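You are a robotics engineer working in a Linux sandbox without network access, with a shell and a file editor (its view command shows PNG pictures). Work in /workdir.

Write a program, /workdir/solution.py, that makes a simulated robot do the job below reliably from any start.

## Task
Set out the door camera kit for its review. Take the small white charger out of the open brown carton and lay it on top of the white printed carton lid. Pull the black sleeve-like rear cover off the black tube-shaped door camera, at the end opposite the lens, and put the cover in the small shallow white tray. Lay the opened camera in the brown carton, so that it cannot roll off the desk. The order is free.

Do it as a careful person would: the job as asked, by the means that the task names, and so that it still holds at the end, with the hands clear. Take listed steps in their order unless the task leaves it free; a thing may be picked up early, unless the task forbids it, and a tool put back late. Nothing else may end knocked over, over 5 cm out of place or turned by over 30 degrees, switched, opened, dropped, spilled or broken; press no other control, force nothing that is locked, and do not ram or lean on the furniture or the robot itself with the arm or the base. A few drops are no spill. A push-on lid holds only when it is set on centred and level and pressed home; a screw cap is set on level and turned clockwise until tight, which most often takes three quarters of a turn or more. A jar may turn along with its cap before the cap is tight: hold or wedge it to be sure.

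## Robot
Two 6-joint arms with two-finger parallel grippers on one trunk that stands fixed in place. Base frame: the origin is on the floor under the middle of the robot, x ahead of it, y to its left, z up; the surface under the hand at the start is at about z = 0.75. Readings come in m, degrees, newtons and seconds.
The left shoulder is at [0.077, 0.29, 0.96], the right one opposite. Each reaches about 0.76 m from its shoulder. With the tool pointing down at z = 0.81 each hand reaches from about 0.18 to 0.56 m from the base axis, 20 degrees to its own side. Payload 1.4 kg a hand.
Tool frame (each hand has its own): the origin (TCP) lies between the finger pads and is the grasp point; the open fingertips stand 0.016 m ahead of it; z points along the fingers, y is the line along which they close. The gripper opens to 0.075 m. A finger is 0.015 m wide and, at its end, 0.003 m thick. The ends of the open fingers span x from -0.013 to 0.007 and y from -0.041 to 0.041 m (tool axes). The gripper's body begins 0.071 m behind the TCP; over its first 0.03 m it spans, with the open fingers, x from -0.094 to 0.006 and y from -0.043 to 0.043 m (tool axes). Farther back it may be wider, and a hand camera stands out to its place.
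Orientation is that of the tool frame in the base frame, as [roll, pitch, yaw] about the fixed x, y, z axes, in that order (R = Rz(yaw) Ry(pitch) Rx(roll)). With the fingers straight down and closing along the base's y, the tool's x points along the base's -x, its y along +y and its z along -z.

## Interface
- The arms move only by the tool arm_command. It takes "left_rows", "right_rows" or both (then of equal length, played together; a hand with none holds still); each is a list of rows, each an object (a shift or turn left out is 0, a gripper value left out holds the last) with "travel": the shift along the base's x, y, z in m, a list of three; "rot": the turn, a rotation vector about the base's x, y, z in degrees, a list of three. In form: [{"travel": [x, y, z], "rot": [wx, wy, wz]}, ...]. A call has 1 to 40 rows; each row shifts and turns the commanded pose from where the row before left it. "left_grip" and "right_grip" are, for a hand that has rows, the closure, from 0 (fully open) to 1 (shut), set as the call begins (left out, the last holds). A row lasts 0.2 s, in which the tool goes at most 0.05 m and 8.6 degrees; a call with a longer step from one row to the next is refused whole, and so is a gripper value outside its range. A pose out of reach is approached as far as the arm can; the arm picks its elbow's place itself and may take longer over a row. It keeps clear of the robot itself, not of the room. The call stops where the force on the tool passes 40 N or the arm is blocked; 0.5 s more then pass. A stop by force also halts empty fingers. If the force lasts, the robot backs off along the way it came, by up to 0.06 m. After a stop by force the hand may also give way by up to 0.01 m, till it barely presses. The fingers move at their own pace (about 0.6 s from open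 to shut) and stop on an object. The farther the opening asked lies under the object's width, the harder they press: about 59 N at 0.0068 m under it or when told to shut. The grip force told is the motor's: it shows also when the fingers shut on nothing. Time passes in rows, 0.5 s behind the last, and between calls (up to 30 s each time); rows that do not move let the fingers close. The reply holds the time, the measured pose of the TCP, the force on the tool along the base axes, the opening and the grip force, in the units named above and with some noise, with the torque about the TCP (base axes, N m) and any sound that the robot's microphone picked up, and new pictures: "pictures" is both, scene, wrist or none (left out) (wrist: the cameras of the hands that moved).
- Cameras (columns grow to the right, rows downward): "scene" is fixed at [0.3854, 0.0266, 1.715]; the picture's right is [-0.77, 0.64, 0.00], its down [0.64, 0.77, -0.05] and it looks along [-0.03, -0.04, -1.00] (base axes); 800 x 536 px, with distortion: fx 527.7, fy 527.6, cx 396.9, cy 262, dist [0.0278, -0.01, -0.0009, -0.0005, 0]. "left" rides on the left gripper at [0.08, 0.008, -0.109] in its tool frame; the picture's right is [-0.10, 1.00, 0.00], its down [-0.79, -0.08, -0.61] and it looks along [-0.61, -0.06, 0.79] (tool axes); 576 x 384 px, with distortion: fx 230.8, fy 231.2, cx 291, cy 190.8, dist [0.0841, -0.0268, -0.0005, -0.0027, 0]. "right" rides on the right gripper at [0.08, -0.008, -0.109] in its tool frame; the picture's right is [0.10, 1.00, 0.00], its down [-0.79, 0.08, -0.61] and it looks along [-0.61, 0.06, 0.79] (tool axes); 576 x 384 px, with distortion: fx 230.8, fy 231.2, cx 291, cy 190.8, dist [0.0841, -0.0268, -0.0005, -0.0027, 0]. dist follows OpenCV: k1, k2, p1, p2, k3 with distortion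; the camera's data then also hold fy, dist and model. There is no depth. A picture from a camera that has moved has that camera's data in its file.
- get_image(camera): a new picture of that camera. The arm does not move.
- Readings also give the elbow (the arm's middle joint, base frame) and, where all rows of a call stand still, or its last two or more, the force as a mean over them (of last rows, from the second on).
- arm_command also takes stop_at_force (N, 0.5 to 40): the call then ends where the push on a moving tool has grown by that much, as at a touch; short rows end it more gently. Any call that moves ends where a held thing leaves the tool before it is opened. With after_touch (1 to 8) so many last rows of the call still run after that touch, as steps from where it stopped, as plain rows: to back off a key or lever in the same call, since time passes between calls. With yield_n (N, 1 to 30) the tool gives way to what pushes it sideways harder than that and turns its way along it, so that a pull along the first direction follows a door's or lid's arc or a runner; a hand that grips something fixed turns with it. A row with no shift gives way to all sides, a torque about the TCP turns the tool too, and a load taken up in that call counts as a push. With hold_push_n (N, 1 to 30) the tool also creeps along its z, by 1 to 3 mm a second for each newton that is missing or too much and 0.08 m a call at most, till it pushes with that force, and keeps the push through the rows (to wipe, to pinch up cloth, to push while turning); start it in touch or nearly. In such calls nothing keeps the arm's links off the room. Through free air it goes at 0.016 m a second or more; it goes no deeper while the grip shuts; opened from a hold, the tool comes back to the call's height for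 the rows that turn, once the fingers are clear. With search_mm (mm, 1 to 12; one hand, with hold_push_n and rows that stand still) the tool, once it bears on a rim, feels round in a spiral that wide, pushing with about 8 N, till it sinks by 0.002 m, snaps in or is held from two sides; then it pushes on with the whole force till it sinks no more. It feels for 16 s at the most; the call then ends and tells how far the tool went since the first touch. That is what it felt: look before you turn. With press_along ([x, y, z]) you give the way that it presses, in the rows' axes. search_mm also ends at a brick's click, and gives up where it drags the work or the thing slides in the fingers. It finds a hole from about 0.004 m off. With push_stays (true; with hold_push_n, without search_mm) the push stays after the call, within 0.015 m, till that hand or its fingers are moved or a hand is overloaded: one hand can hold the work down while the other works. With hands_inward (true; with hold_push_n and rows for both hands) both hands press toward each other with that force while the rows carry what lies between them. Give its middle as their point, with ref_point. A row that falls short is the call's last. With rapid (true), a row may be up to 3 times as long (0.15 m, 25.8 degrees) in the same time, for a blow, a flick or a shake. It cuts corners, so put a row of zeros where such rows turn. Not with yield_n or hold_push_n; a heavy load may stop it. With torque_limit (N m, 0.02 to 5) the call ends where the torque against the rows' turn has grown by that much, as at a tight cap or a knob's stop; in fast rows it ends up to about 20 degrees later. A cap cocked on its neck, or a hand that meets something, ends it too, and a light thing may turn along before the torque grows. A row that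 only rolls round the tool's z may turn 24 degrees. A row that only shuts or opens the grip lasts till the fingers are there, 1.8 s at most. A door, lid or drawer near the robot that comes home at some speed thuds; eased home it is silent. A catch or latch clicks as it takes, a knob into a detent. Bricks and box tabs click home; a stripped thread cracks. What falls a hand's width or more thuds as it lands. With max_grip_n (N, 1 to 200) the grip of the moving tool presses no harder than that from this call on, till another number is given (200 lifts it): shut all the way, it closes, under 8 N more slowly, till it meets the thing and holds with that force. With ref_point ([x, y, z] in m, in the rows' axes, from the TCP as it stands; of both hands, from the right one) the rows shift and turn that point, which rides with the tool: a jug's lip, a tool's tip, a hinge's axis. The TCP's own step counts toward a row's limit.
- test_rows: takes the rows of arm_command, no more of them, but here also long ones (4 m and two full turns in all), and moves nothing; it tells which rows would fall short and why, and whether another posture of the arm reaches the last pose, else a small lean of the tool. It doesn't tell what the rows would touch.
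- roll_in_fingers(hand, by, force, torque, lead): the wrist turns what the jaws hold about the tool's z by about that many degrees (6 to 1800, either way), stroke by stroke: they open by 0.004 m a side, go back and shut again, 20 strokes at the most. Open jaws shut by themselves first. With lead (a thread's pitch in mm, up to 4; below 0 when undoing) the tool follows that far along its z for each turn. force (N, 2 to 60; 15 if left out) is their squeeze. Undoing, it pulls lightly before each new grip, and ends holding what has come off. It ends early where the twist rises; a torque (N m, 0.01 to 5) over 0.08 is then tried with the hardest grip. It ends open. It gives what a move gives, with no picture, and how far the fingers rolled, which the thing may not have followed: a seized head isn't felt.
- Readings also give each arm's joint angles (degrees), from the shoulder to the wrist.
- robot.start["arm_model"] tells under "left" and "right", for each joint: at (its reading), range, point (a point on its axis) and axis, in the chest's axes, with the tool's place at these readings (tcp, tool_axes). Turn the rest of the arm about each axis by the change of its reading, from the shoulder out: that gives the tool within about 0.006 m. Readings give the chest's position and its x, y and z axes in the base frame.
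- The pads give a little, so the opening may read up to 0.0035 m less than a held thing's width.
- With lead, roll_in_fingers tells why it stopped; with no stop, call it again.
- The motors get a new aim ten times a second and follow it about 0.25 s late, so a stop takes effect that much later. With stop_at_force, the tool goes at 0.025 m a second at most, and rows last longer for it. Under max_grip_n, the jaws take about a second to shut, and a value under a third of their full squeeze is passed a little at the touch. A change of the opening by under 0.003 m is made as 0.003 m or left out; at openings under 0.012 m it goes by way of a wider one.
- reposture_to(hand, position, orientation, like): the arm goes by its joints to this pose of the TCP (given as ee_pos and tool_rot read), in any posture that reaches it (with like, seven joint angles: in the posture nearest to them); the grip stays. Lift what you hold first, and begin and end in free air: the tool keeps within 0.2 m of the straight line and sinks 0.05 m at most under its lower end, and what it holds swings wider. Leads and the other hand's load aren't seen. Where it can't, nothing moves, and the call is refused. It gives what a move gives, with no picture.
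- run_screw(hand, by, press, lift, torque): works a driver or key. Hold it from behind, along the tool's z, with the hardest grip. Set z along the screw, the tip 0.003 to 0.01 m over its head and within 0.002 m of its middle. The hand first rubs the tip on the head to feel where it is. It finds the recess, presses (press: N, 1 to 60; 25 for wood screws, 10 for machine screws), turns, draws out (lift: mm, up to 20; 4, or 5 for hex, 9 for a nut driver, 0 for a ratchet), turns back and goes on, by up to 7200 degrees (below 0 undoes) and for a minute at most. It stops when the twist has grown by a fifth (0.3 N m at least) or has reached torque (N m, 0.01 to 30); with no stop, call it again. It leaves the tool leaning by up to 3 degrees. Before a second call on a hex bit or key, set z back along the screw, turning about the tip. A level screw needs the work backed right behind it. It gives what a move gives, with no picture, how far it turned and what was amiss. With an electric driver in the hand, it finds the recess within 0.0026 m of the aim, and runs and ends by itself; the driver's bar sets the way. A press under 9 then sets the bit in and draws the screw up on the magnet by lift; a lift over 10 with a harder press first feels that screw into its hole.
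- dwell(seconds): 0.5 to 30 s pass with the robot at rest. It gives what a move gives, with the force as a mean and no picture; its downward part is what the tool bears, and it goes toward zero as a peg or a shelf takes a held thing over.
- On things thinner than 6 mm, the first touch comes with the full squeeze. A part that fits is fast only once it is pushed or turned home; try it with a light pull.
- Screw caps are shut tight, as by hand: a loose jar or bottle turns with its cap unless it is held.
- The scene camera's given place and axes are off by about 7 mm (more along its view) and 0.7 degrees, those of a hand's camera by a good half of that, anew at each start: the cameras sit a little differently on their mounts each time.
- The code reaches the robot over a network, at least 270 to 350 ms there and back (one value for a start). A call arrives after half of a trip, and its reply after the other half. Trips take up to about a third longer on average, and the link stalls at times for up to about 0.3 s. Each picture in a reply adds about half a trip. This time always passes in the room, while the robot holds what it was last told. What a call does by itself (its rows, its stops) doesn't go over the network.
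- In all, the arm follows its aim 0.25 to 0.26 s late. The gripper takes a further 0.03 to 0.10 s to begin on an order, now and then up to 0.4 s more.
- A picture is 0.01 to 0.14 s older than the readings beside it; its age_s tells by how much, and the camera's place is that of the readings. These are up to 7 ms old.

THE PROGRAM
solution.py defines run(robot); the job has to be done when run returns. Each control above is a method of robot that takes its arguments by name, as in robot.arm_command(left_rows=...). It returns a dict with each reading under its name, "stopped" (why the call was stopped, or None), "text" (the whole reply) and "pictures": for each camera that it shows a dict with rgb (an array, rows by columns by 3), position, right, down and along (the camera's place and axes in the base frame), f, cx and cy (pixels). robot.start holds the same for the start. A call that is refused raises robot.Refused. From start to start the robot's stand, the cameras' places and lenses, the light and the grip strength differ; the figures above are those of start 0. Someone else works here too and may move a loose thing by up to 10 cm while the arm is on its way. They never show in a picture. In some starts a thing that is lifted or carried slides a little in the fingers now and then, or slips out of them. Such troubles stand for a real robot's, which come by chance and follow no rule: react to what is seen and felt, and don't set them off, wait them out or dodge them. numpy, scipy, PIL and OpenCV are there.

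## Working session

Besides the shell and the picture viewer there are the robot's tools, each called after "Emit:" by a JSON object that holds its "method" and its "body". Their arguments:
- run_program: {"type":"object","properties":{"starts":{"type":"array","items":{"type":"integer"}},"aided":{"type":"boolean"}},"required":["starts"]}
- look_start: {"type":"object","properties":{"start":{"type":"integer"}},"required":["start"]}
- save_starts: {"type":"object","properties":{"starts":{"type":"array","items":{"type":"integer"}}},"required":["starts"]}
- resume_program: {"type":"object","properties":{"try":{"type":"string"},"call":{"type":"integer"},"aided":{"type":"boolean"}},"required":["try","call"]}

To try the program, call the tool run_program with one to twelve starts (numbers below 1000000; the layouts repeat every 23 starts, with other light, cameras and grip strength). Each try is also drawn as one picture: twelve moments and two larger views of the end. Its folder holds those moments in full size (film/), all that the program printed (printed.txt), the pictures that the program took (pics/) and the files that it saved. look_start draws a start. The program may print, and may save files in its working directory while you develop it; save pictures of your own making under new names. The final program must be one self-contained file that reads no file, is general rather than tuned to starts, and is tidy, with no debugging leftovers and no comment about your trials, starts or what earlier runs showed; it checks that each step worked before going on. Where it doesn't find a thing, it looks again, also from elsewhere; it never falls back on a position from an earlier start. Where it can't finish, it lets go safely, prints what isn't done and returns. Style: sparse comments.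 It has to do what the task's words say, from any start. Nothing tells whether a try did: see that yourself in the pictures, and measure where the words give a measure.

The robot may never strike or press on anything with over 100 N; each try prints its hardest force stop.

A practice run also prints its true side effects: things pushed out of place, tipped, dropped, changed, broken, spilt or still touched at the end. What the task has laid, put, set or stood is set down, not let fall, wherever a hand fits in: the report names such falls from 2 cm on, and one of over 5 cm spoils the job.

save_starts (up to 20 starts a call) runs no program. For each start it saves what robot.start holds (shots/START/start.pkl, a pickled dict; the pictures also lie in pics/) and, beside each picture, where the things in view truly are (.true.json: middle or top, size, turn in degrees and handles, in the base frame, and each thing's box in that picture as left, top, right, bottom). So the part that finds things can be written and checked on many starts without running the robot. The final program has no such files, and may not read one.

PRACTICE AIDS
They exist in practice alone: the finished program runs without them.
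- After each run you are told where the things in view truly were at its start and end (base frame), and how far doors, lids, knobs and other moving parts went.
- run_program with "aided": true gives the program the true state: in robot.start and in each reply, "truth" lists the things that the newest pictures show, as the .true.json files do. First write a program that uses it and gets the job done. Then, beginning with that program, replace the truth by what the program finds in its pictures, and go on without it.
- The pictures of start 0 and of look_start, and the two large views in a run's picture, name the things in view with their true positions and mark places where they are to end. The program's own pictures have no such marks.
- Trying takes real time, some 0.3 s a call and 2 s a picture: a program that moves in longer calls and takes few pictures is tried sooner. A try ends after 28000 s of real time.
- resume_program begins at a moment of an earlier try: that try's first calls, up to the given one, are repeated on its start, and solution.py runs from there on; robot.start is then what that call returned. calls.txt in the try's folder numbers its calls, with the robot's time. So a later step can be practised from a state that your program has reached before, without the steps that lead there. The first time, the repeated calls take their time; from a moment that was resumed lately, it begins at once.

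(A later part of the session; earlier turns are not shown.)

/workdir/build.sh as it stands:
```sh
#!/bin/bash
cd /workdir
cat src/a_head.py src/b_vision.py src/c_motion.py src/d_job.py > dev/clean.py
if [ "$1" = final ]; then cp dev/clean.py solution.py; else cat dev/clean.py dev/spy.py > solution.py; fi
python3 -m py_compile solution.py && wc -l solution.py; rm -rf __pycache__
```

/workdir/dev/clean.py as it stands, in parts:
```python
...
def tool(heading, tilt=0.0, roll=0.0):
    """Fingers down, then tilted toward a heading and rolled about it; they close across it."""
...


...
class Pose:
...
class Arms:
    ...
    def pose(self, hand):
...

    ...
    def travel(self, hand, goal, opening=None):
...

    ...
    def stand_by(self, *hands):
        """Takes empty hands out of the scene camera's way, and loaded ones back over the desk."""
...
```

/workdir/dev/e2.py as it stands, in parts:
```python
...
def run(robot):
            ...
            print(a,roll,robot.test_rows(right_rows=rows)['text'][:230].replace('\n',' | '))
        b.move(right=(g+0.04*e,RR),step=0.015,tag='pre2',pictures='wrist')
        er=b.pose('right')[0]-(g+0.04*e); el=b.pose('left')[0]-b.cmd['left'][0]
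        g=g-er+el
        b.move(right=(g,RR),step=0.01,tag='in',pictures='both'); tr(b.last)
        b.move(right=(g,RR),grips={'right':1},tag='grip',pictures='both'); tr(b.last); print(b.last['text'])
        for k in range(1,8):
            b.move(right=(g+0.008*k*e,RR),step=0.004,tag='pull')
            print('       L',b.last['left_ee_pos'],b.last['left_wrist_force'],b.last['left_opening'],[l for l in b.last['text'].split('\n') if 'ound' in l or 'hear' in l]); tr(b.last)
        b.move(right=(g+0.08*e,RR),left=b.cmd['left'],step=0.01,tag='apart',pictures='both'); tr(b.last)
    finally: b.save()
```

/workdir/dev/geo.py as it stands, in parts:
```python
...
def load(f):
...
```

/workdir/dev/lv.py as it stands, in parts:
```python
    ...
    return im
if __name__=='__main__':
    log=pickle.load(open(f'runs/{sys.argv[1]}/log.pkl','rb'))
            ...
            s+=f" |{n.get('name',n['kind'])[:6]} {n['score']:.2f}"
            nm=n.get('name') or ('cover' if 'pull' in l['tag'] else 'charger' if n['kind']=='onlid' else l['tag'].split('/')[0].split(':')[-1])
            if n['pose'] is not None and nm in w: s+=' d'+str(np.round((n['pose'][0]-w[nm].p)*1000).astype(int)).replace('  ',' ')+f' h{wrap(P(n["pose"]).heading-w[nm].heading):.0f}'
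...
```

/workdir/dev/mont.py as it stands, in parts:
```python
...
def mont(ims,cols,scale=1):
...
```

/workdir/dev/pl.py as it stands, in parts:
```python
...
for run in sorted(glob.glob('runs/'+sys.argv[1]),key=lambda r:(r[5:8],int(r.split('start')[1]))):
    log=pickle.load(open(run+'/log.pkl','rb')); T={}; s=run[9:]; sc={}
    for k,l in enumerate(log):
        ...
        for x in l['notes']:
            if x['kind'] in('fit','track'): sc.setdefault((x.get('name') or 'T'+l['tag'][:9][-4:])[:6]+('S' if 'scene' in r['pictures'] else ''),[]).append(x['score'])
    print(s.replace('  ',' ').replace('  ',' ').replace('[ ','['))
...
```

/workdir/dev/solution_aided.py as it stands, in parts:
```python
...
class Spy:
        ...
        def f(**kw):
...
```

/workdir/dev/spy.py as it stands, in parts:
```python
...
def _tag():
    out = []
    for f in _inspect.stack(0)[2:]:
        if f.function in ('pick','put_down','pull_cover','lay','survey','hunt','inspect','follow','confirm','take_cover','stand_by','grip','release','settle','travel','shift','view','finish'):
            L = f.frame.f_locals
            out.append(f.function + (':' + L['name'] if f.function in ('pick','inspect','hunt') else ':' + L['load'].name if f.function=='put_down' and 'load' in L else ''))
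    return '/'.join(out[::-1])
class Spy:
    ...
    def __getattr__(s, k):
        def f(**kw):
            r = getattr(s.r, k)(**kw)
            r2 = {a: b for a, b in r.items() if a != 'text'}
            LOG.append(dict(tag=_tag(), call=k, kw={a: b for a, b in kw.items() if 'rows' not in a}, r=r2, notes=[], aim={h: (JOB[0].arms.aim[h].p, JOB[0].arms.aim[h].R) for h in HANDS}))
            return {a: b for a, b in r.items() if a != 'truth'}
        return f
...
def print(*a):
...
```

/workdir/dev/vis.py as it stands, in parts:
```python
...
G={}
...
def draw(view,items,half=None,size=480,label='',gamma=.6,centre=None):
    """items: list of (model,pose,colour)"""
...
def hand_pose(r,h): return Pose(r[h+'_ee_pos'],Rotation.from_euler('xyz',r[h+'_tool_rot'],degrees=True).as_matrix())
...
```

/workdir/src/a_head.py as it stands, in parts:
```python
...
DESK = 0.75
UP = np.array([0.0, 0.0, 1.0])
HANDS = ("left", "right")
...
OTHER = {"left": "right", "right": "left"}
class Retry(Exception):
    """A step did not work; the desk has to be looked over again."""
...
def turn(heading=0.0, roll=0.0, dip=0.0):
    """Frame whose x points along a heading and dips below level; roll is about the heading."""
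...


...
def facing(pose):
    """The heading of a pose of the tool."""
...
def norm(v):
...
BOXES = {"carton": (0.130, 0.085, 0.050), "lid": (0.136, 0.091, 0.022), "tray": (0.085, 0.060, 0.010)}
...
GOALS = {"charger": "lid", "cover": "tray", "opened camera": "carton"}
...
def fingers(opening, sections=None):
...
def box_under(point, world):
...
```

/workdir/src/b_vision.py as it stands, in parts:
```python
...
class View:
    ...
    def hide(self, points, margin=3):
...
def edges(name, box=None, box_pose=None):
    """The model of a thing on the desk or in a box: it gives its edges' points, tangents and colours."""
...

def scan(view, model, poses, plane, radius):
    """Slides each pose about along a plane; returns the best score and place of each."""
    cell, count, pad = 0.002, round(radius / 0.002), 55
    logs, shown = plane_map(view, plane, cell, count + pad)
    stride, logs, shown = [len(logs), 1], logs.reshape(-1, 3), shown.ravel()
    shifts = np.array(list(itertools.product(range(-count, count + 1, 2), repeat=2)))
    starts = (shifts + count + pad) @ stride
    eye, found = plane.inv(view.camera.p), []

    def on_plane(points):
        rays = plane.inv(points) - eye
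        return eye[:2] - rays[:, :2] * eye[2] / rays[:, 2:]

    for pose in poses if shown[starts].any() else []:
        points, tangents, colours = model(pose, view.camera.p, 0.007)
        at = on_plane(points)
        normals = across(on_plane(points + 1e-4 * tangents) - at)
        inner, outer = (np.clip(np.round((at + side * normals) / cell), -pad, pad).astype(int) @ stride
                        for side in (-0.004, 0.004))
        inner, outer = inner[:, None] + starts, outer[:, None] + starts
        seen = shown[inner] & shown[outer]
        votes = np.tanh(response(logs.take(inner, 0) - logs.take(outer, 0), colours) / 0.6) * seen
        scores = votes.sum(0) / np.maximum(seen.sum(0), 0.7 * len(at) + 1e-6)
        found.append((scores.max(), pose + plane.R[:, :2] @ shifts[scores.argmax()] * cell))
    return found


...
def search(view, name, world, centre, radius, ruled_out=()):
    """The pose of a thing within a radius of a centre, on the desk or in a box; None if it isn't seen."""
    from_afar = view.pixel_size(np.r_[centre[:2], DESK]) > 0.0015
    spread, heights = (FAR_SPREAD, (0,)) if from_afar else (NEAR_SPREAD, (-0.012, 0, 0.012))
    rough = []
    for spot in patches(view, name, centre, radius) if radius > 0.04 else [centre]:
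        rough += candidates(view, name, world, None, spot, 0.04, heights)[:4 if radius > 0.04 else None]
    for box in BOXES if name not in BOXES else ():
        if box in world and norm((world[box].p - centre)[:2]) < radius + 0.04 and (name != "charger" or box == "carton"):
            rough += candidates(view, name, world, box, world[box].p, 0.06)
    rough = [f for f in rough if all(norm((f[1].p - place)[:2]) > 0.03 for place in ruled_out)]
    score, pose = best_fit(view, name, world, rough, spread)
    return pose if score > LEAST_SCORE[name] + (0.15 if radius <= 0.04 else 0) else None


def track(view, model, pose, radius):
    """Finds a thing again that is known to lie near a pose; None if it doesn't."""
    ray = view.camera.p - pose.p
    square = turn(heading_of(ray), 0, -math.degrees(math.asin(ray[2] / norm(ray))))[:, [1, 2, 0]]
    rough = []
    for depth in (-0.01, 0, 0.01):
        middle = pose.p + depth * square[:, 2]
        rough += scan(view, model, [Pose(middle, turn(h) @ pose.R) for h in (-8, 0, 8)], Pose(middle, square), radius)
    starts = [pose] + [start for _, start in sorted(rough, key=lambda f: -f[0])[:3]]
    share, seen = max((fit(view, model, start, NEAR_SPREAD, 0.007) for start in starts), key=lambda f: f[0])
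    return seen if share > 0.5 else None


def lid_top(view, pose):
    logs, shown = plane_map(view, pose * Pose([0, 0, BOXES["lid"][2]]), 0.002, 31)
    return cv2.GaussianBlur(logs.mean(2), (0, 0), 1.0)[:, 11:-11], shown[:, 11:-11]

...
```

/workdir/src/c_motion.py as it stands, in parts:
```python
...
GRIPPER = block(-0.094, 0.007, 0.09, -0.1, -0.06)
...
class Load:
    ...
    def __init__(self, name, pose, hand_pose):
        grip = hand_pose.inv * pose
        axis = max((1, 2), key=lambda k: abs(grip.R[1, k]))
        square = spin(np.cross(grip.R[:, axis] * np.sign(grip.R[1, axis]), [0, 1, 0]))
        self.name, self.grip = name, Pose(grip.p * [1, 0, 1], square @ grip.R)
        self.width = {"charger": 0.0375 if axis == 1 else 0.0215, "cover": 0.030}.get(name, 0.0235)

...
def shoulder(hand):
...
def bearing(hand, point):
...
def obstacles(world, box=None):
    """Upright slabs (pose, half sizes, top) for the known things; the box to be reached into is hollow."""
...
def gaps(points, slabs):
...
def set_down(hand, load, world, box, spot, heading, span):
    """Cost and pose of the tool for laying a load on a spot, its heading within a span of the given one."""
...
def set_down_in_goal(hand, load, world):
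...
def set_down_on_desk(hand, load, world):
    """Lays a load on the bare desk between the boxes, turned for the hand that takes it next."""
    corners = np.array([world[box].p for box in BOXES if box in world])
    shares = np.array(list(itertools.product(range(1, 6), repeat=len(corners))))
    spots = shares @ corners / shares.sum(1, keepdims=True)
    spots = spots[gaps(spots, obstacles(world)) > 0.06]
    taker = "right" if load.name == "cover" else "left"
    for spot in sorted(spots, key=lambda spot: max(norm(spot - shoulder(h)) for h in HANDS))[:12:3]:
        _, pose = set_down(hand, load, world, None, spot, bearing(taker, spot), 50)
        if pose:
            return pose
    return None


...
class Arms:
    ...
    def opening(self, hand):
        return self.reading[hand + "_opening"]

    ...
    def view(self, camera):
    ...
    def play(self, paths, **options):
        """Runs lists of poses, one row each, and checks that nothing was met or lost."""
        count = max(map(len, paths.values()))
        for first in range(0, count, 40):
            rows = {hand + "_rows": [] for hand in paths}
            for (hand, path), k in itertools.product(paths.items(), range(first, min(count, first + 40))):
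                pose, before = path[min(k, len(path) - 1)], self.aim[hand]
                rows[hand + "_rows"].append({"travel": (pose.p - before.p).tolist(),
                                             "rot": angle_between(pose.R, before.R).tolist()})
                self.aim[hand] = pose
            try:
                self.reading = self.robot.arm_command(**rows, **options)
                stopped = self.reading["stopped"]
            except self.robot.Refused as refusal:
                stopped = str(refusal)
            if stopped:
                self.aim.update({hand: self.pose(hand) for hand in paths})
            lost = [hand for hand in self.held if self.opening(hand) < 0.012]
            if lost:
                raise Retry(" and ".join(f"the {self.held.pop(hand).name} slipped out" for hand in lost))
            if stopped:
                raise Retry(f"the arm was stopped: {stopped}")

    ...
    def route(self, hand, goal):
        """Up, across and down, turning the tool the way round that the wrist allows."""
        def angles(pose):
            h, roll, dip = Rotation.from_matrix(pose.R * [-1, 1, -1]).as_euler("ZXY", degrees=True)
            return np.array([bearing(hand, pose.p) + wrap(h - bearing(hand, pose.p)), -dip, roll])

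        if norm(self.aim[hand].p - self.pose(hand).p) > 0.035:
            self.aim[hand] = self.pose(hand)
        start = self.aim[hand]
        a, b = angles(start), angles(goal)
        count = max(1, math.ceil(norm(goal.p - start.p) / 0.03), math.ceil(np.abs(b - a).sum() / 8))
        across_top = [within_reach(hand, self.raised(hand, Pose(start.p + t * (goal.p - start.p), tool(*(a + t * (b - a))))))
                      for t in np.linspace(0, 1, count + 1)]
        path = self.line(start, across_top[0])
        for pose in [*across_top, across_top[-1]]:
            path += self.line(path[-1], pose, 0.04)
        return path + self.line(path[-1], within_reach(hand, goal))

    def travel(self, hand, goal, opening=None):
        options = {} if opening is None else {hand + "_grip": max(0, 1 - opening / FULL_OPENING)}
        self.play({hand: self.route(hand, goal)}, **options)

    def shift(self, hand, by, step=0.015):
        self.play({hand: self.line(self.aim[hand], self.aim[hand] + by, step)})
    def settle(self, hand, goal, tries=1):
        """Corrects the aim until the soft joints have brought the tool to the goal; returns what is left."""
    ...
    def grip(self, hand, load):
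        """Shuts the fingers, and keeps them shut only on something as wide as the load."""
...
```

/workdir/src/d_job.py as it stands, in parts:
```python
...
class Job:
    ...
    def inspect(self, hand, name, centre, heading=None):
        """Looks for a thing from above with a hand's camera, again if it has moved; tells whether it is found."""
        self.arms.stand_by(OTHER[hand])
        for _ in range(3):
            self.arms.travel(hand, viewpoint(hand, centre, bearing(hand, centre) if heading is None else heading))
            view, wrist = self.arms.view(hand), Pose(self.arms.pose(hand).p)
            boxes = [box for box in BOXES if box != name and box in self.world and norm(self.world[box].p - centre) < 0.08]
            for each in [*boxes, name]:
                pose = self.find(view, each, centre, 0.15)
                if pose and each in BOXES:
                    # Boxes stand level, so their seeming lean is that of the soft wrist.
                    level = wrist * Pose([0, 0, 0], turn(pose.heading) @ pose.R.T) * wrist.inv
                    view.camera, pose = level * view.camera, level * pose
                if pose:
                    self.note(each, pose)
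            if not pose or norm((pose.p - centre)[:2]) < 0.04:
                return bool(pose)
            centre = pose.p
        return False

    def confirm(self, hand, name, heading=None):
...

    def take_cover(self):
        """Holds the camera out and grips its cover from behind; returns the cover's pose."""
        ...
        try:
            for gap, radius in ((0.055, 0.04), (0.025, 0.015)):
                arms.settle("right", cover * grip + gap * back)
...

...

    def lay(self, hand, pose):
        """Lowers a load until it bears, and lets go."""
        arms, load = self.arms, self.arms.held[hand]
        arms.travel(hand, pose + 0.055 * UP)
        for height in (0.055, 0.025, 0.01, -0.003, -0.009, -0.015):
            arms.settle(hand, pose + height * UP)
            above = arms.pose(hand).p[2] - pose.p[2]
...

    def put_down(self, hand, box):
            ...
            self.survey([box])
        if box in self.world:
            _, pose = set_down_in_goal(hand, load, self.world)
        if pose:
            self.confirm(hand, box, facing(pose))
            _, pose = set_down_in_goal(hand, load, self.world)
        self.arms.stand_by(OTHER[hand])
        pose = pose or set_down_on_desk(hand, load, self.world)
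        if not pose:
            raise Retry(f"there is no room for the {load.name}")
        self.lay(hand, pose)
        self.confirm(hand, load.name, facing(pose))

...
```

```bash
cd /workdir; cut -c1-110 runs/010_start0/printed.txt; cat > /tmp/t.py <<'E'

def run(robot):
    a = Arms(robot)
    def rep(s):
        r = a.reading
        extra = [l for l in r['text'].split('\n') if not l.startswith(('left_','right_','clock','chest','left joints','right joints','truth'))]
        print(s, np.round(a.pose('left').p,3), 'lag', np.round((a.pose('left').p-a.aim['left'].p)*1000), np.round(a.reading['left_wrist_force']), '|', r['stopped'], '|', str(extra)[:260])
    def shift(by, step=0.015):
        try: a.shift('left', np.array(by), step)
        except Retry as e: print('retry', e)
    a.stand_by()
    home = Pose([0.55,0.2,0.9], tool(0,10))
    a.travel('left', home); rep('home')
    for d in (0.10, 0.2):
        shift([d,0,0]); rep('out')
        shift([-d,0,0]); rep('back')
    a.aim['left'] = a.pose('left')
    a.travel('left', Pose([0.42,-0.1,0.8], tool(-45,10))); rep('low')
    for k in range(5):
        shift([0,0,-0.018], 0.008); rep('down')
    shift([0,0,0.1]); rep('up')
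E
cat dev/clean.py /tmp/t.py > solution.py
```

```text
home [0.545 0.198 0.907] aim [0.545 0.201 0.9  ] lag [-0. -3.  7.] | None | clock: 3.6 / left_ee_pos: [0.5447,
out [0.551 0.197 0.906] aim [0.625 0.201 0.9  ] lag [-74.  -4.   6.] | None | clock: 4.7 / left_ee_pos: [0.551
back [0.476 0.2   0.896] aim [0.55 0.2  0.9 ] lag [-74.  -0.  -4.] | None | clock: 6.7 / left_ee_pos: [0.4759,
out [0.551 0.196 0.903] aim [0.7 0.2 0.9] lag [-149.   -4.    3.] | None | clock: 8.8 / left_ee_pos: [0.5513, 
back [0.402 0.2   0.898] aim [0.55 0.2  0.9 ] lag [-148.    0.   -2.] | None | clock: 11.9 / left_ee_pos: [0.4
low [ 0.424 -0.056  0.86 ] aim [ 0.404 -0.097  0.8  ] lag [20. 41. 60.] | None | clock: 15.4 / left_ee_pos: [0
down [ 0.424 -0.057  0.86 ] aim [ 0.404 -0.097  0.782] lag [20. 40. 78.] | None | clock: 16.5 / left_ee_pos: [
down [ 0.424 -0.057  0.86 ] aim [ 0.404 -0.097  0.764] lag [20. 40. 96.] | None | clock: 17.6 / left_ee_pos: [
down [ 0.424 -0.057  0.86 ] aim [ 0.404 -0.097  0.746] lag [ 20.  40. 114.] | None | clock: 18.6 / left_ee_pos
down [ 0.424 -0.057  0.86 ] aim [ 0.404 -0.097  0.728] lag [ 20.  40. 132.] | None | clock: 19.8 / left_ee_pos
down [ 0.424 -0.057  0.86 ] aim [ 0.404 -0.097  0.71 ] lag [ 20.  40. 150.] | None | clock: 20.8 / left_ee_pos
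up [ 0.423 -0.056  0.885] aim [ 0.404 -0.097  0.81 ] lag [18. 42. 75.] | None | clock: 22.3 / left_ee_pos: [0.
```

Emit:
{"method": "run_program", "body": {"starts": [0], "aided": true}}

```text
start 0: the program ran to its end; ended at 33 s after 13 calls; force stops 0; side effects: none; picture: runs/011_start0/film.png
truly, at the start (base frame, m): usb charger middle [0.539, 0.111, 0.779], turned -135.0 degrees; carton lid middle [0.29, -0.106, 0.761], turned -135.0 degrees; door camera middle [0.467, -0.018, 0.767], turned 131.0 degrees; camera carton middle [0.551, 0.1, 0.775], turned -135.0 degrees; fisheye lens middle [0.437, -0.047, 0.765], turned -19.0 degrees; focus ring middle [0.444, -0.04, 0.765], turned to 60.0 degrees (shut 0.0, open 120.0); camera antenna middle [0.441, -0.026, 0.757], turned to 0.9 degrees (shut 0.0, open 90.0); rear cover middle [0.485, -0.002, 0.769], turned 131.0 degrees; parts tray middle [0.587, -0.134, 0.755], turned -135.0 degrees; power bank middle [0.294, -0.514, 0.761], turned -65.0 degrees; usb cable middle [0.651, -0.251, 0.755]
truly, at the end (base frame, m): usb charger middle [0.539, 0.111, 0.779], turned -135.0 degrees; carton lid middle [0.29, -0.106, 0.761], turned -135.0 degrees; door camera middle [0.469, -0.016, 0.767], turned 131.0 degrees; camera carton middle [0.551, 0.1, 0.775], turned -135.0 degrees; fisheye lens middle [0.438, -0.045, 0.765], turned -19.0 degrees; focus ring middle [0.445, -0.038, 0.765], turned to 60.0 degrees (shut 0.0, open 120.0); camera antenna middle [0.443, -0.023, 0.757], turned to 0.9 degrees (shut 0.0, open 90.0); rear cover middle [0.487, 0.001, 0.769], turned 131.0 degrees; parts tray middle [0.587, -0.134, 0.755], turned -135.0 degrees; power bank button middle [0.277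, -0.537, 0.773], slid to -0.0 (shut 0.0, open 0.002); power bank middle [0.294, -0.514, 0.761], turned -65.0 degrees; usb cable middle [0.651, -0.251, 0.755]; twist tie middle [0.659, -0.252, 0.756]; big usb plug middle [0.686, -0.238, 0.754], turned -64.0 degrees; pen middle [0.141, -0.764, 0.755], turned -115.0 degrees; micro plug middle [0.695, -0.288, 0.753], turned 172.0 degrees
truly, parts that move: focus ring turns from 0 (shut) to 120 (open) degrees: 60 at the start, 60 to 60 on the way, 60 at the end; camera antenna turns from 0 (shut) to 90 (open) degrees: 0.9 at the start, 0.9 to 0.9 on the way, 0.9 at the end; power bank button slides from 0 (shut) to 2 (open) mm: -0 at the start, -0 to -0 on the way, -0 at the end; back leaf turns from 0 (shut) to 28 (open) degrees: 28 at the start, 28 to 28 on the way, 28 at the end; left mouse button turns from 0 (shut) to 2 (open) degrees: -0 at the start, -0 to -0 on the way, -0 at the end; scroll wheel turns from 0 (shut) to 360 (open) degrees: -0 at the start, -0 to -0 on the way, -0 at the end; right mouse button turns from 0 (shut) to 2 (open) degrees: -0 at the start, -0 to -0 on the way, -0 at the end
home [0.545 0.202 0.906] lag [0. 1. 6.] [-9.  2. -1.] | None | []
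out [0.551 0.201 0.905] lag [-94.   0.   5.] [-5.  1.  1.] | None | ['left hand out of reach, approached as far as the arm can: row 1 (row 1: joint 4 at its end (1 is at the shoulder); short by 0.009 m and 0.0 degrees)']
back [0.452 0.202 0.897] lag [-93.   1.  -3.] [ 8. -1.  0.] | None | []
out [0.551 0.198 0.905] lag [-194.   -3.    5.] [-3. -0.  0.] | None | ['left hand out of reach, approached as far as the arm can: row 8 (row 8: joint 4 at its end (1 is at the shoulder); short by 0.015 m and 0.0 degrees)']
back [0.352 0.201 0.899] lag [-193.    0.   -1.] [ 5. -1.  0.] | None | []
low [ 0.41  -0.088  0.806] lag [-0.  1.  6.] [-8.  6.  0.] | None | []
down [ 0.411 -0.092  0.792] lag [ 1. -3. 10.] [ 6. -6.  2.] | None | []
down [ 0.412 -0.094  0.776] lag [ 2. -5. 12.] [-3.  4.  2.] | None | []
down [ 0.412 -0.094  0.77 ] lag [ 3. -6. 24.] [ 3. -5.  7.] | None | []
down [ 0.412 -0.094  0.769] lag [ 2. -6. 41.] [ 2. -3. 14.] | None | []
down [ 0.412 -0.094  0.768] lag [ 2. -5. 58.] [-2.  2. 18.] | None | []
up [ 0.406 -0.085  0.798] lag [ -4.   4. -12.] [-0.  0. -2.] | None | []
```

```bash
cd /workdir; cat > dev/ttrack.py <<'E'
"""robustness of track() on logged pictures with perturbed priors"""
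from vis import *
import glob,pickle,sys,time
from multiprocessing import Pool
np.set_printoptions(precision=2,suppress=True,linewidth=200)
def P(t): return Pose(*t)
def items(run):
    log=pickle.load(open(run+'/log.pkl','rb')); world={}
    for k,l in enumerate(log):
        for n in l['notes']:
            if n['kind']=='fit' and n['pose'] is not None:
                world={a:P(b) for a,b in n['world'].items()}
                if n['name'] in BOXES: world[n['name']]=P(n['pose'])
            if n['kind']=='track':
                (hand,pic),=l['r']['pictures'].items(); v=View(pic); v.camera=P(n['cam']); hp=hand_pose(l['r'],hand)
                for part in [*fingers(l['r'][hand+'_opening']),GRIPPER*[1,1.5,1]]: v.hide(hp(part))
                prior=P(n['prior'])
                if 'take_cover' in l['tag']: name,model='end',rear_end
                elif l['tag'].startswith('pick'):
                    name=l['tag'].split('/')[0][5:]; b=box_under(prior.p,world); model=edges(name,b,world.get(b))
                else: continue
                yield k,name,v,model,prior,P(n['pose']),n['score']
def job(run):
    rng=np.random.default_rng(0); out=[]; F=G['fit']; rec=[]
    def f2(*a): r=F(*a); rec.append(r); return r
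    G['fit']=f2
    for k,name,v,model,prior,pose,score in items(run):
        if name not in sys.argv[2].split(','): continue
        res=[]; t=time.time()
        for i in range(int(sys.argv[3])):
            rec.clear(); p=prior+(rng.normal(0,0.006,3) if i else 0)
            G['track'](v,model,p,0.035); res.append(max(rec,key=lambda r:r[0]))
        best=max(res,key=lambda r:r[0]); ray=best[1].p-v.camera.p; ray/=norm(ray)
        bad=[r[0] for r in res if r[0]<=0.5]; off=[r[0] for r in res if r[0]>0.5 and (norm(np.cross(r[1].p-best[1].p,ray))>0.003 or norm(r[1].p-best[1].p)>0.008)]
        out.append((run,k,name,best[0],min(r[0] for r in res),bad,off,(time.time()-t)/len(res)))
    G['fit']=F
    return out
if __name__=='__main__':
    runs=[r for r in sorted(glob.glob('runs/'+sys.argv[1])) if os.path.exists(r+'/log.pkl')]
    with Pool(os.cpu_count()) as p: out=sum(p.map(job,runs,1),[])
    for o in out:
        if o[5] or o[6]: print(o[0],o[1],o[2],f'{o[3]:.2f}','miss',np.array(o[5]),'off',np.array(o[6]))
    for name in sys.argv[2].split(','):
        s=[o for o in out if o[2]==name]
        if s: print(name,len(s),'miss',sum(len(o[5]) for o in s),'off',sum(len(o[6]) for o in s),'best min %.2f'%min(o[3] for o in s),'t %.2f'%np.mean([o[7] for o in s]))
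E
nproc; time OMP_NUM_THREADS=1 python3 dev/ttrack.py '00[89]*' end,camera,charger 8
```

```text
2
runs/008_start11 43 end 0.83 miss [] off [0.82]
runs/008_start13 44 end 0.85 miss [0.43 0.41 0.42 0.42] off []
runs/008_start7 45 end 0.87 miss [] off [0.84]
runs/008_start8 39 end 0.81 miss [0.36] off []
runs/008_start9 42 end 0.81 miss [0.31 0.33 0.32 0.31 0.32] off []
runs/009_start101 42 end 0.82 miss [0.39 0.4  0.4  0.39 0.39] off [0.81 0.81]
runs/009_start2345 75 end 0.87 miss [] off [0.86]
runs/009_start314159 42 end 0.88 miss [] off [0.87 0.87]
runs/009_start500009 44 end 0.86 miss [] off [0.84]
runs/009_start77777 42 end 0.81 miss [] off [0.8  0.79]
runs/009_start999331 54 end 0.78 miss [0.37] off []
runs/009_start999331 59 end 0.78 miss [0.39] off []
end 33 miss 17 off 10 best min 0.75 t 0.10
camera 40 miss 0 off 0 best min 0.66 t 0.19
charger 32 miss 0 off 0 best min 0.95 t 0.08
real	0m59.664s
user	1m47.437s
sys	0m0.530s
```

```bash
cd /workdir; cp -r src /tmp/src_009; python3 - <<'E'
import re
s=open('src/b_vision.py').read()
s=s.replace('def scan(view, model, poses, plane, radius):','def scan(view, model, poses, plane, radius, step=0.004):')
s=s.replace('itertools.product(range(-count, count + 1, 2), repeat=2)','itertools.product(range(-count, count + 1, round(step / cell)), repeat=2)')
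s=s.replace('for side in (-0.004, 0.004))','for side in (-step, step))')
s=s.replace('''    rough = []
    for depth in (-0.01, 0, 0.01):
        middle = pose.p + depth * square[:, 2]
        rough += scan(view, model, [Pose(middle, turn(h) @ pose.R) for h in (-8, 0, 8)], Pose(middle, square), radius)
    starts = [pose] + [start for _, start in sorted(rough, key=lambda f: -f[0])[:3]]
''','''    starts = [pose]
    for step in (0.002, 0.004):
        rough = []
        for middle in pose.p + np.outer((-0.01, 0, 0.01), square[:, 2]):
            poses = [Pose(middle, turn(h) @ pose.R) for h in (-8, 0, 8)]
            rough += scan(view, model, poses, Pose(middle, square), radius, step)
        starts += [start for _, start in sorted(rough, key=lambda f: -f[0])[:3]]
''')
open('src/b_vision.py','w').write(s)
E
time OMP_NUM_THREADS=1 python3 dev/ttrack.py '00[89]*' end,camera,charger 8
```

```text
runs/008_start9 42 end 0.81 miss [0.35 0.35 0.35] off []
runs/009_start101 42 end 0.82 miss [0.4 0.4 0.4 0.4 0.4] off [0.81]
runs/009_start314159 42 end 0.88 miss [] off [0.87]
runs/009_start77777 42 end 0.81 miss [] off [0.8  0.79]
runs/009_start999331 59 end 0.78 miss [] off [0.78 0.78]
end 33 miss 8 off 6 best min 0.75 t 0.20
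camera 40 miss 0 off 0 best min 0.67 t 0.37
charger 32 miss 0 off 0 best min 0.95 t 0.16
real	1m52.976s
user	3m28.880s
sys	0m0.497s
```

```bash
cd /workdir; cat > /tmp/d.py <<'E'
import sys; sys.path.insert(0,'dev')
from ttrack import *
from mont import mont
ims=[]
for run,kk in (('runs/008_start9',42),('runs/009_start101',42),('runs/009_start999331',54)):
  for k,name,v,model,prior,pose,score in items(run):
    if k!=kk: continue
    rng=np.random.default_rng(0); F=G['fit']; rec=[]
    def f2(*a): r=F(*a); rec.append((a[2],r)); return r
    G['fit']=f2; worst=None
    for i in range(8):
        rec.clear(); p=prior+(rng.normal(0,0.006,3) if i else 0); G['track'](v,model,p,0.035)
        b=max(r[1][0] for r in rec)
        if worst is None or b<worst[0]: worst=(b,list(rec))
    G['fit']=F
    ims.append(draw(v,[(model,pose,(0,0,255))],size=450,half=50))
    ims.append(draw(v,[(model,r[0],(0,255,0)) for r in worst[1][1:]],size=450,half=50,label=str(round(worst[0],2))))
cv2.imwrite('v/a.png',mont(ims,2))
E
python3 /tmp/d.py
```

```text
(no output)
```

View /workdir/v/a.png

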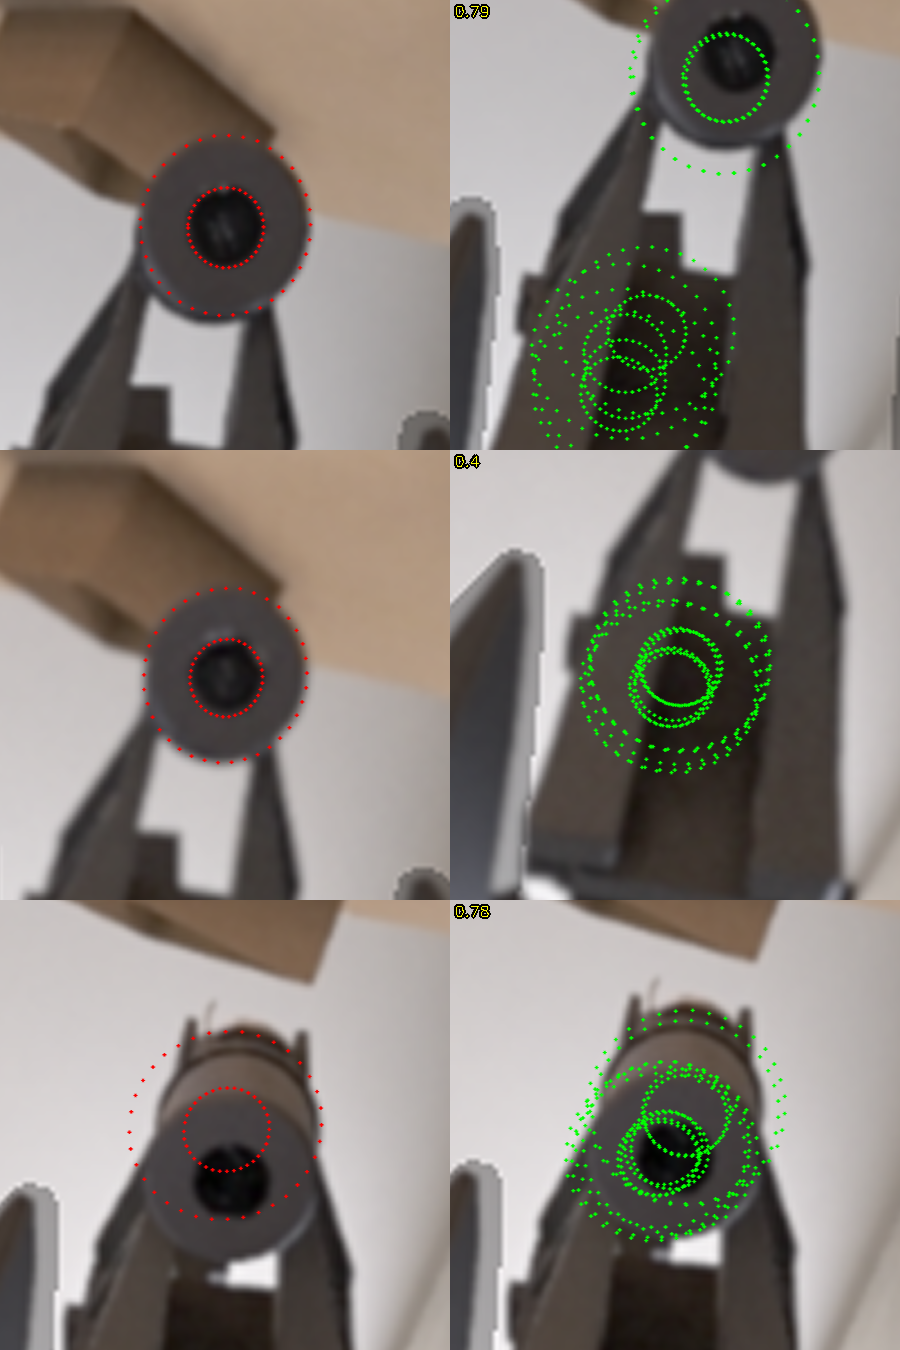

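```bash
cd /workdir; cat > /tmp/d.py <<'E'
import sys; sys.path.insert(0,'dev')
from ttrack import *
for run in sorted(glob.glob('runs/00[789]*')):
  if not os.path.exists(run+'/log.pkl'): continue
  s=run[5:]
  for k,name,v,model,prior,pose,score in items(run):
    d=(pose.p-prior.p)@v.camera.R*1000
    s+=f' {name[:3]}{np.round(d).astype(int).tolist()}'.replace(', ',',')
  print(s)
E
python3 /tmp/d.py; sed -i 's/G\[.track.\](v,model,p,0.035)/G["track"](v,model,p,0.06 if name=="end" else 0.035)/' dev/ttrack.py;  OMP_NUM_THREADS=1 python3 dev/ttrack.py '00[89]*' end 10
```

```text
007_start0 cha[0,4,-9] cha[-2,1,1] cam[1,0,-2] cam[-1,0,-8]
007_start1 cha[5,0,1] cha[-2,-1,0] cam[4,4,-16] cam[0,-2,-4] cam[3,-1,-1] cam[1,1,-15] cam[4,-1,-1] cam[0,-1,-9]
008_start1 cha[-2,6,1] cha[-1,0,-1] cam[3,-1,-5] cam[0,0,4] end[4,-8,13] end[-2,-2,-4]
008_start11 cha[1,2,1] cha[1,-1,-1] cam[4,-1,2] cam[1,1,-1] end[6,-14,6] end[2,0,-3]
008_start13 cha[-4,4,-13] cha[0,1,-1] cam[-2,2,4] cam[2,1,-1] end[1,-19,3] end[-4,-2,-3]
008_start2 cha[-4,5,-12] cha[0,0,-1] cam[1,1,5] cam[2,1,4] end[1,-18,12] end[-1,0,0]
008_start3 cha[-3,11,5] cha[0,-4,-3] cam[12,-2,2] cam[3,2,4] end[-2,0,15] end[3,2,3]
008_start7 cha[-4,9,-6] cha[-5,-2,-2] cam[0,0,2] cam[5,0,0] end[5,-10,19] end[1,0,0]
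008_start8 cha[0,1,0] cha[0,0,-1] cam[2,1,0] cam[0,1,-3] end[5,-11,5] end[0,-1,3]
008_start9 cha[-1,3,1] cha[0,-1,-2] cam[5,-1,6] cam[3,1,3] end[9,-41,6] end[-7,-2,-4]
009_start101 cha[0,5,4] cha[1,-2,-3] cam[6,0,4] cam[1,0,1] end[3,-42,3] end[-6,-4,2]
009_start2345 cha[0,1,-4] cha[0,0,-2] cam[1,-1,1] cam[2,0,2] cam[1,4,-8] cam[1,0,0] cam[1,3,-3] cam[0,1,-2] cam[3,0,-7] cam[1,0,0] end[2,-24,10] end[0,1,3]
009_start314159 cha[0,1,-3] cha[0,0,0] cam[1,2,3] cam[2,0,3] end[2,-14,10] end[-1,0,0]
009_start40417 cha[0,5,-5] cha[0,0,-3] cam[-1,0,-4] cam[0,0,0] end[0,-2,2] end[0,-1,9]
009_start500009 cha[-2,3,5] cha[-1,-3,-1] cam[7,-4,2] cam[4,0,2] end[5,-16,5] end[3,0,3]
009_start650123 cha[1,1,0] cha[-1,0,0] cam[2,0,4] cam[3,2,-1] end[9,-20,8] end[-1,0,-4]
009_start77777 cha[-4,3,-9] cha[1,1,-2] cam[-2,4,6] cam[1,1,3] end[4,1,8] end[-3,1,-5]
009_start999331 cha[-1,6,-7] cha[-2,0,-1] cam[-1,0,-1] cam[1,0,1] cam[0,-3,3] cam[1,0,-3] end[-4,-15,-13] end[-2,-9,1] end[0,-1,12]
runs/008_start7 43 end 0.90 miss [] off [0.89]
runs/009_start101 42 end 0.82 miss [] off [0.81 0.8  0.81 0.81]
runs/009_start2345 77 end 0.80 miss [] off [0.76 0.77]
runs/009_start314159 44 end 0.87 miss [] off [0.87]
runs/009_start500009 44 end 0.86 miss [] off [0.85 0.84]
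runs/009_start650123 43 end 0.87 miss [] off [0.86]
runs/009_start77777 42 end 0.81 miss [] off [0.8 0.8]
runs/009_start999331 59 end 0.78 miss [] off [0.77 0.77 0.77]
end 33 miss 0 off 16 best min 0.75 t 0.29
```

```bash
cd /workdir; python3 - <<'E'
def sub(f,*pairs):
    s=open(f).read()
    for a,b in pairs:
        assert s.count(a)==1,(f,a,s.count(a))
        s=s.replace(a,b)
    open(f,'w').write(s)
sub('src/c_motion.py',
('''        self.name, self.grip = name, Pose(grip.p * [1, 0, 1], square @ grip.R)
''','''        self.name, self.source, self.grip = name, pose.p, Pose(grip.p * [1, 0, 1], square @ grip.R)
'''),
('''    corners = np.array([world[box].p for box in BOXES if box in world])
    shares = np.array(list(itertools.product(range(1, 6), repeat=len(corners))))
    spots = shares @ corners / shares.sum(1, keepdims=True)
    spots = spots[gaps(spots, obstacles(world)) > 0.06]
    taker = "right" if load.name == "cover" else "left"
    for spot in sorted(spots, key=lambda spot: max(norm(spot - shoulder(h)) for h in HANDS))[:12:3]:
        _, pose = set_down(hand, load, world, None, spot, bearing(taker, spot), 50)
        if pose:
            return pose
    return None
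''','''    corners = np.array([load.source, *(world[box].p for box in BOXES if box in world)])
    shares = np.array(list(itertools.product(range(6), repeat=len(corners)))[1:])
    spots = np.unique(np.round(shares @ corners / shares.sum(1, keepdims=True) / 0.025) * [0.025, 0.025, 0], axis=0) + DESK * UP
    reach = np.max([np.linalg.norm(spots - shoulder(each), axis=1) for each in HANDS], 0)
    crowding = np.maximum(0, 0.075 - gaps(spots, obstacles(world)))
    taker = "right" if load.name == "cover" else "left"
    for spot in spots[np.argsort(reach + 4 * crowding)[:10]]:
        _, pose = set_down(hand, load, world, None, spot, bearing(taker, spot), 50)
        if pose:
            return pose
    return None
'''),
('''            if stopped:
                self.aim.update({hand: self.pose(hand) for hand in paths})
''','''            for hand in paths:
                if stopped or f"{hand} hand out of reach" in self.reading["text"]:
                    self.aim[hand] = self.pose(hand)
'''),
('''        if norm(self.aim[hand].p - self.pose(hand).p) > 0.035:
            self.aim[hand] = self.pose(hand)
        start = self.aim[hand]
''','''        start = self.aim[hand]
'''),
('''        self.play({hand: self.route(hand, goal)}, **options)

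''','''        for _ in range(2):
            path = self.route(hand, goal)
            self.play({hand: path}, **options)
            if norm(self.pose(hand).p - path[-1].p) < 0.025:
                return
            self.aim[hand] = self.pose(hand)
        raise Retry(f"the {hand} hand did not get where it was sent")

'''),
)
sub('src/d_job.py',
('''            boxes = [box for box in BOXES if box != name and box in self.world and norm(self.world[box].p - centre) < 0.08]
''','''            boxes = [box for box in BOXES if box != name and box in self.world
                     and gaps(centre[None], obstacles({box: self.world[box]})) < 0.06]
'''),
('((0.055, 0.04), (0.025, 0.015))','((0.055, 0.064), (0.025, 0.02))'),
('''    def lay(self, hand, pose):
        """Lowers a load until it bears, and lets go."""
        arms, load = self.arms, self.arms.held[hand]
        arms.travel(hand, pose + 0.055 * UP)
        for height in (0.055, 0.025, 0.01, -0.003, -0.009, -0.015):
''','''    def hover(self, hand, pose):
        self.arms.stand_by(OTHER[hand])
        self.arms.travel(hand, pose + 0.055 * UP)
        self.arms.settle(hand, pose + 0.055 * UP)

    def line_up(self, hand, box):
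        """Brings a load over its box; returns the tool's pose for laying it, or None if this hand cannot."""
        load = self.arms.held[hand]
        _, pose = set_down_in_goal(hand, load, self.world)
        for _ in range(2):
            self.confirm(hand, box, pose and facing(pose))
            _, pose = set_down_in_goal(hand, load, self.world)
            if not pose:
                break
            self.hover(hand, pose)
            seen = track(self.arms.view(hand), edges(box), self.world[box], 0.03)
            if seen:
                return pose + seen.p - self.world[box].p
        return pose

    def lay(self, hand, pose):
        """Lowers a load until it bears, and lets go."""
        arms, load = self.arms, self.arms.held[hand]
        for height in (0.055, 0.025, 0.01, -0.003, -0.009, -0.015):
'''),
('''        if box in self.world:
            _, pose = set_down_in_goal(hand, load, self.world)
        if pose:
            self.confirm(hand, box, facing(pose))
            _, pose = set_down_in_goal(hand, load, self.world)
        self.arms.stand_by(OTHER[hand])
        pose = pose or set_down_on_desk(hand, load, self.world)
        if not pose:
            raise Retry(f"there is no room for the {load.name}")
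        self.lay(hand, pose)
''','''        if box in self.world:
            pose = self.line_up(hand, box)
        if not pose:
            pose = set_down_on_desk(hand, load, self.world)
            if not pose:
                raise Retry(f"there is no room for the {load.name}")
            self.hover(hand, pose)
        self.lay(hand, pose)
'''),
)
sub('dev/spy.py',
("'release','settle'","'line_up','release','settle'"),
("r2 = {a: b for a, b in r.items() if a != 'text'}","r2 = {a: b for a, b in r.items() if a != 'text'}\n            r2['heard'] = r.get('heard','') + ' '.join(l[:150] for l in r['text'].split('\\n') if ' hand ' in l[:12])"),
)
sub('dev/lv.py',("'charger' if n['kind']=='onlid' else","'charger' if n['kind']=='onlid' else GOALS[l['tag'].split('/')[0][9:]] if 'line_up' in l['tag'] else"))
E
./build.sh
```

```text
1215 solution.py
```

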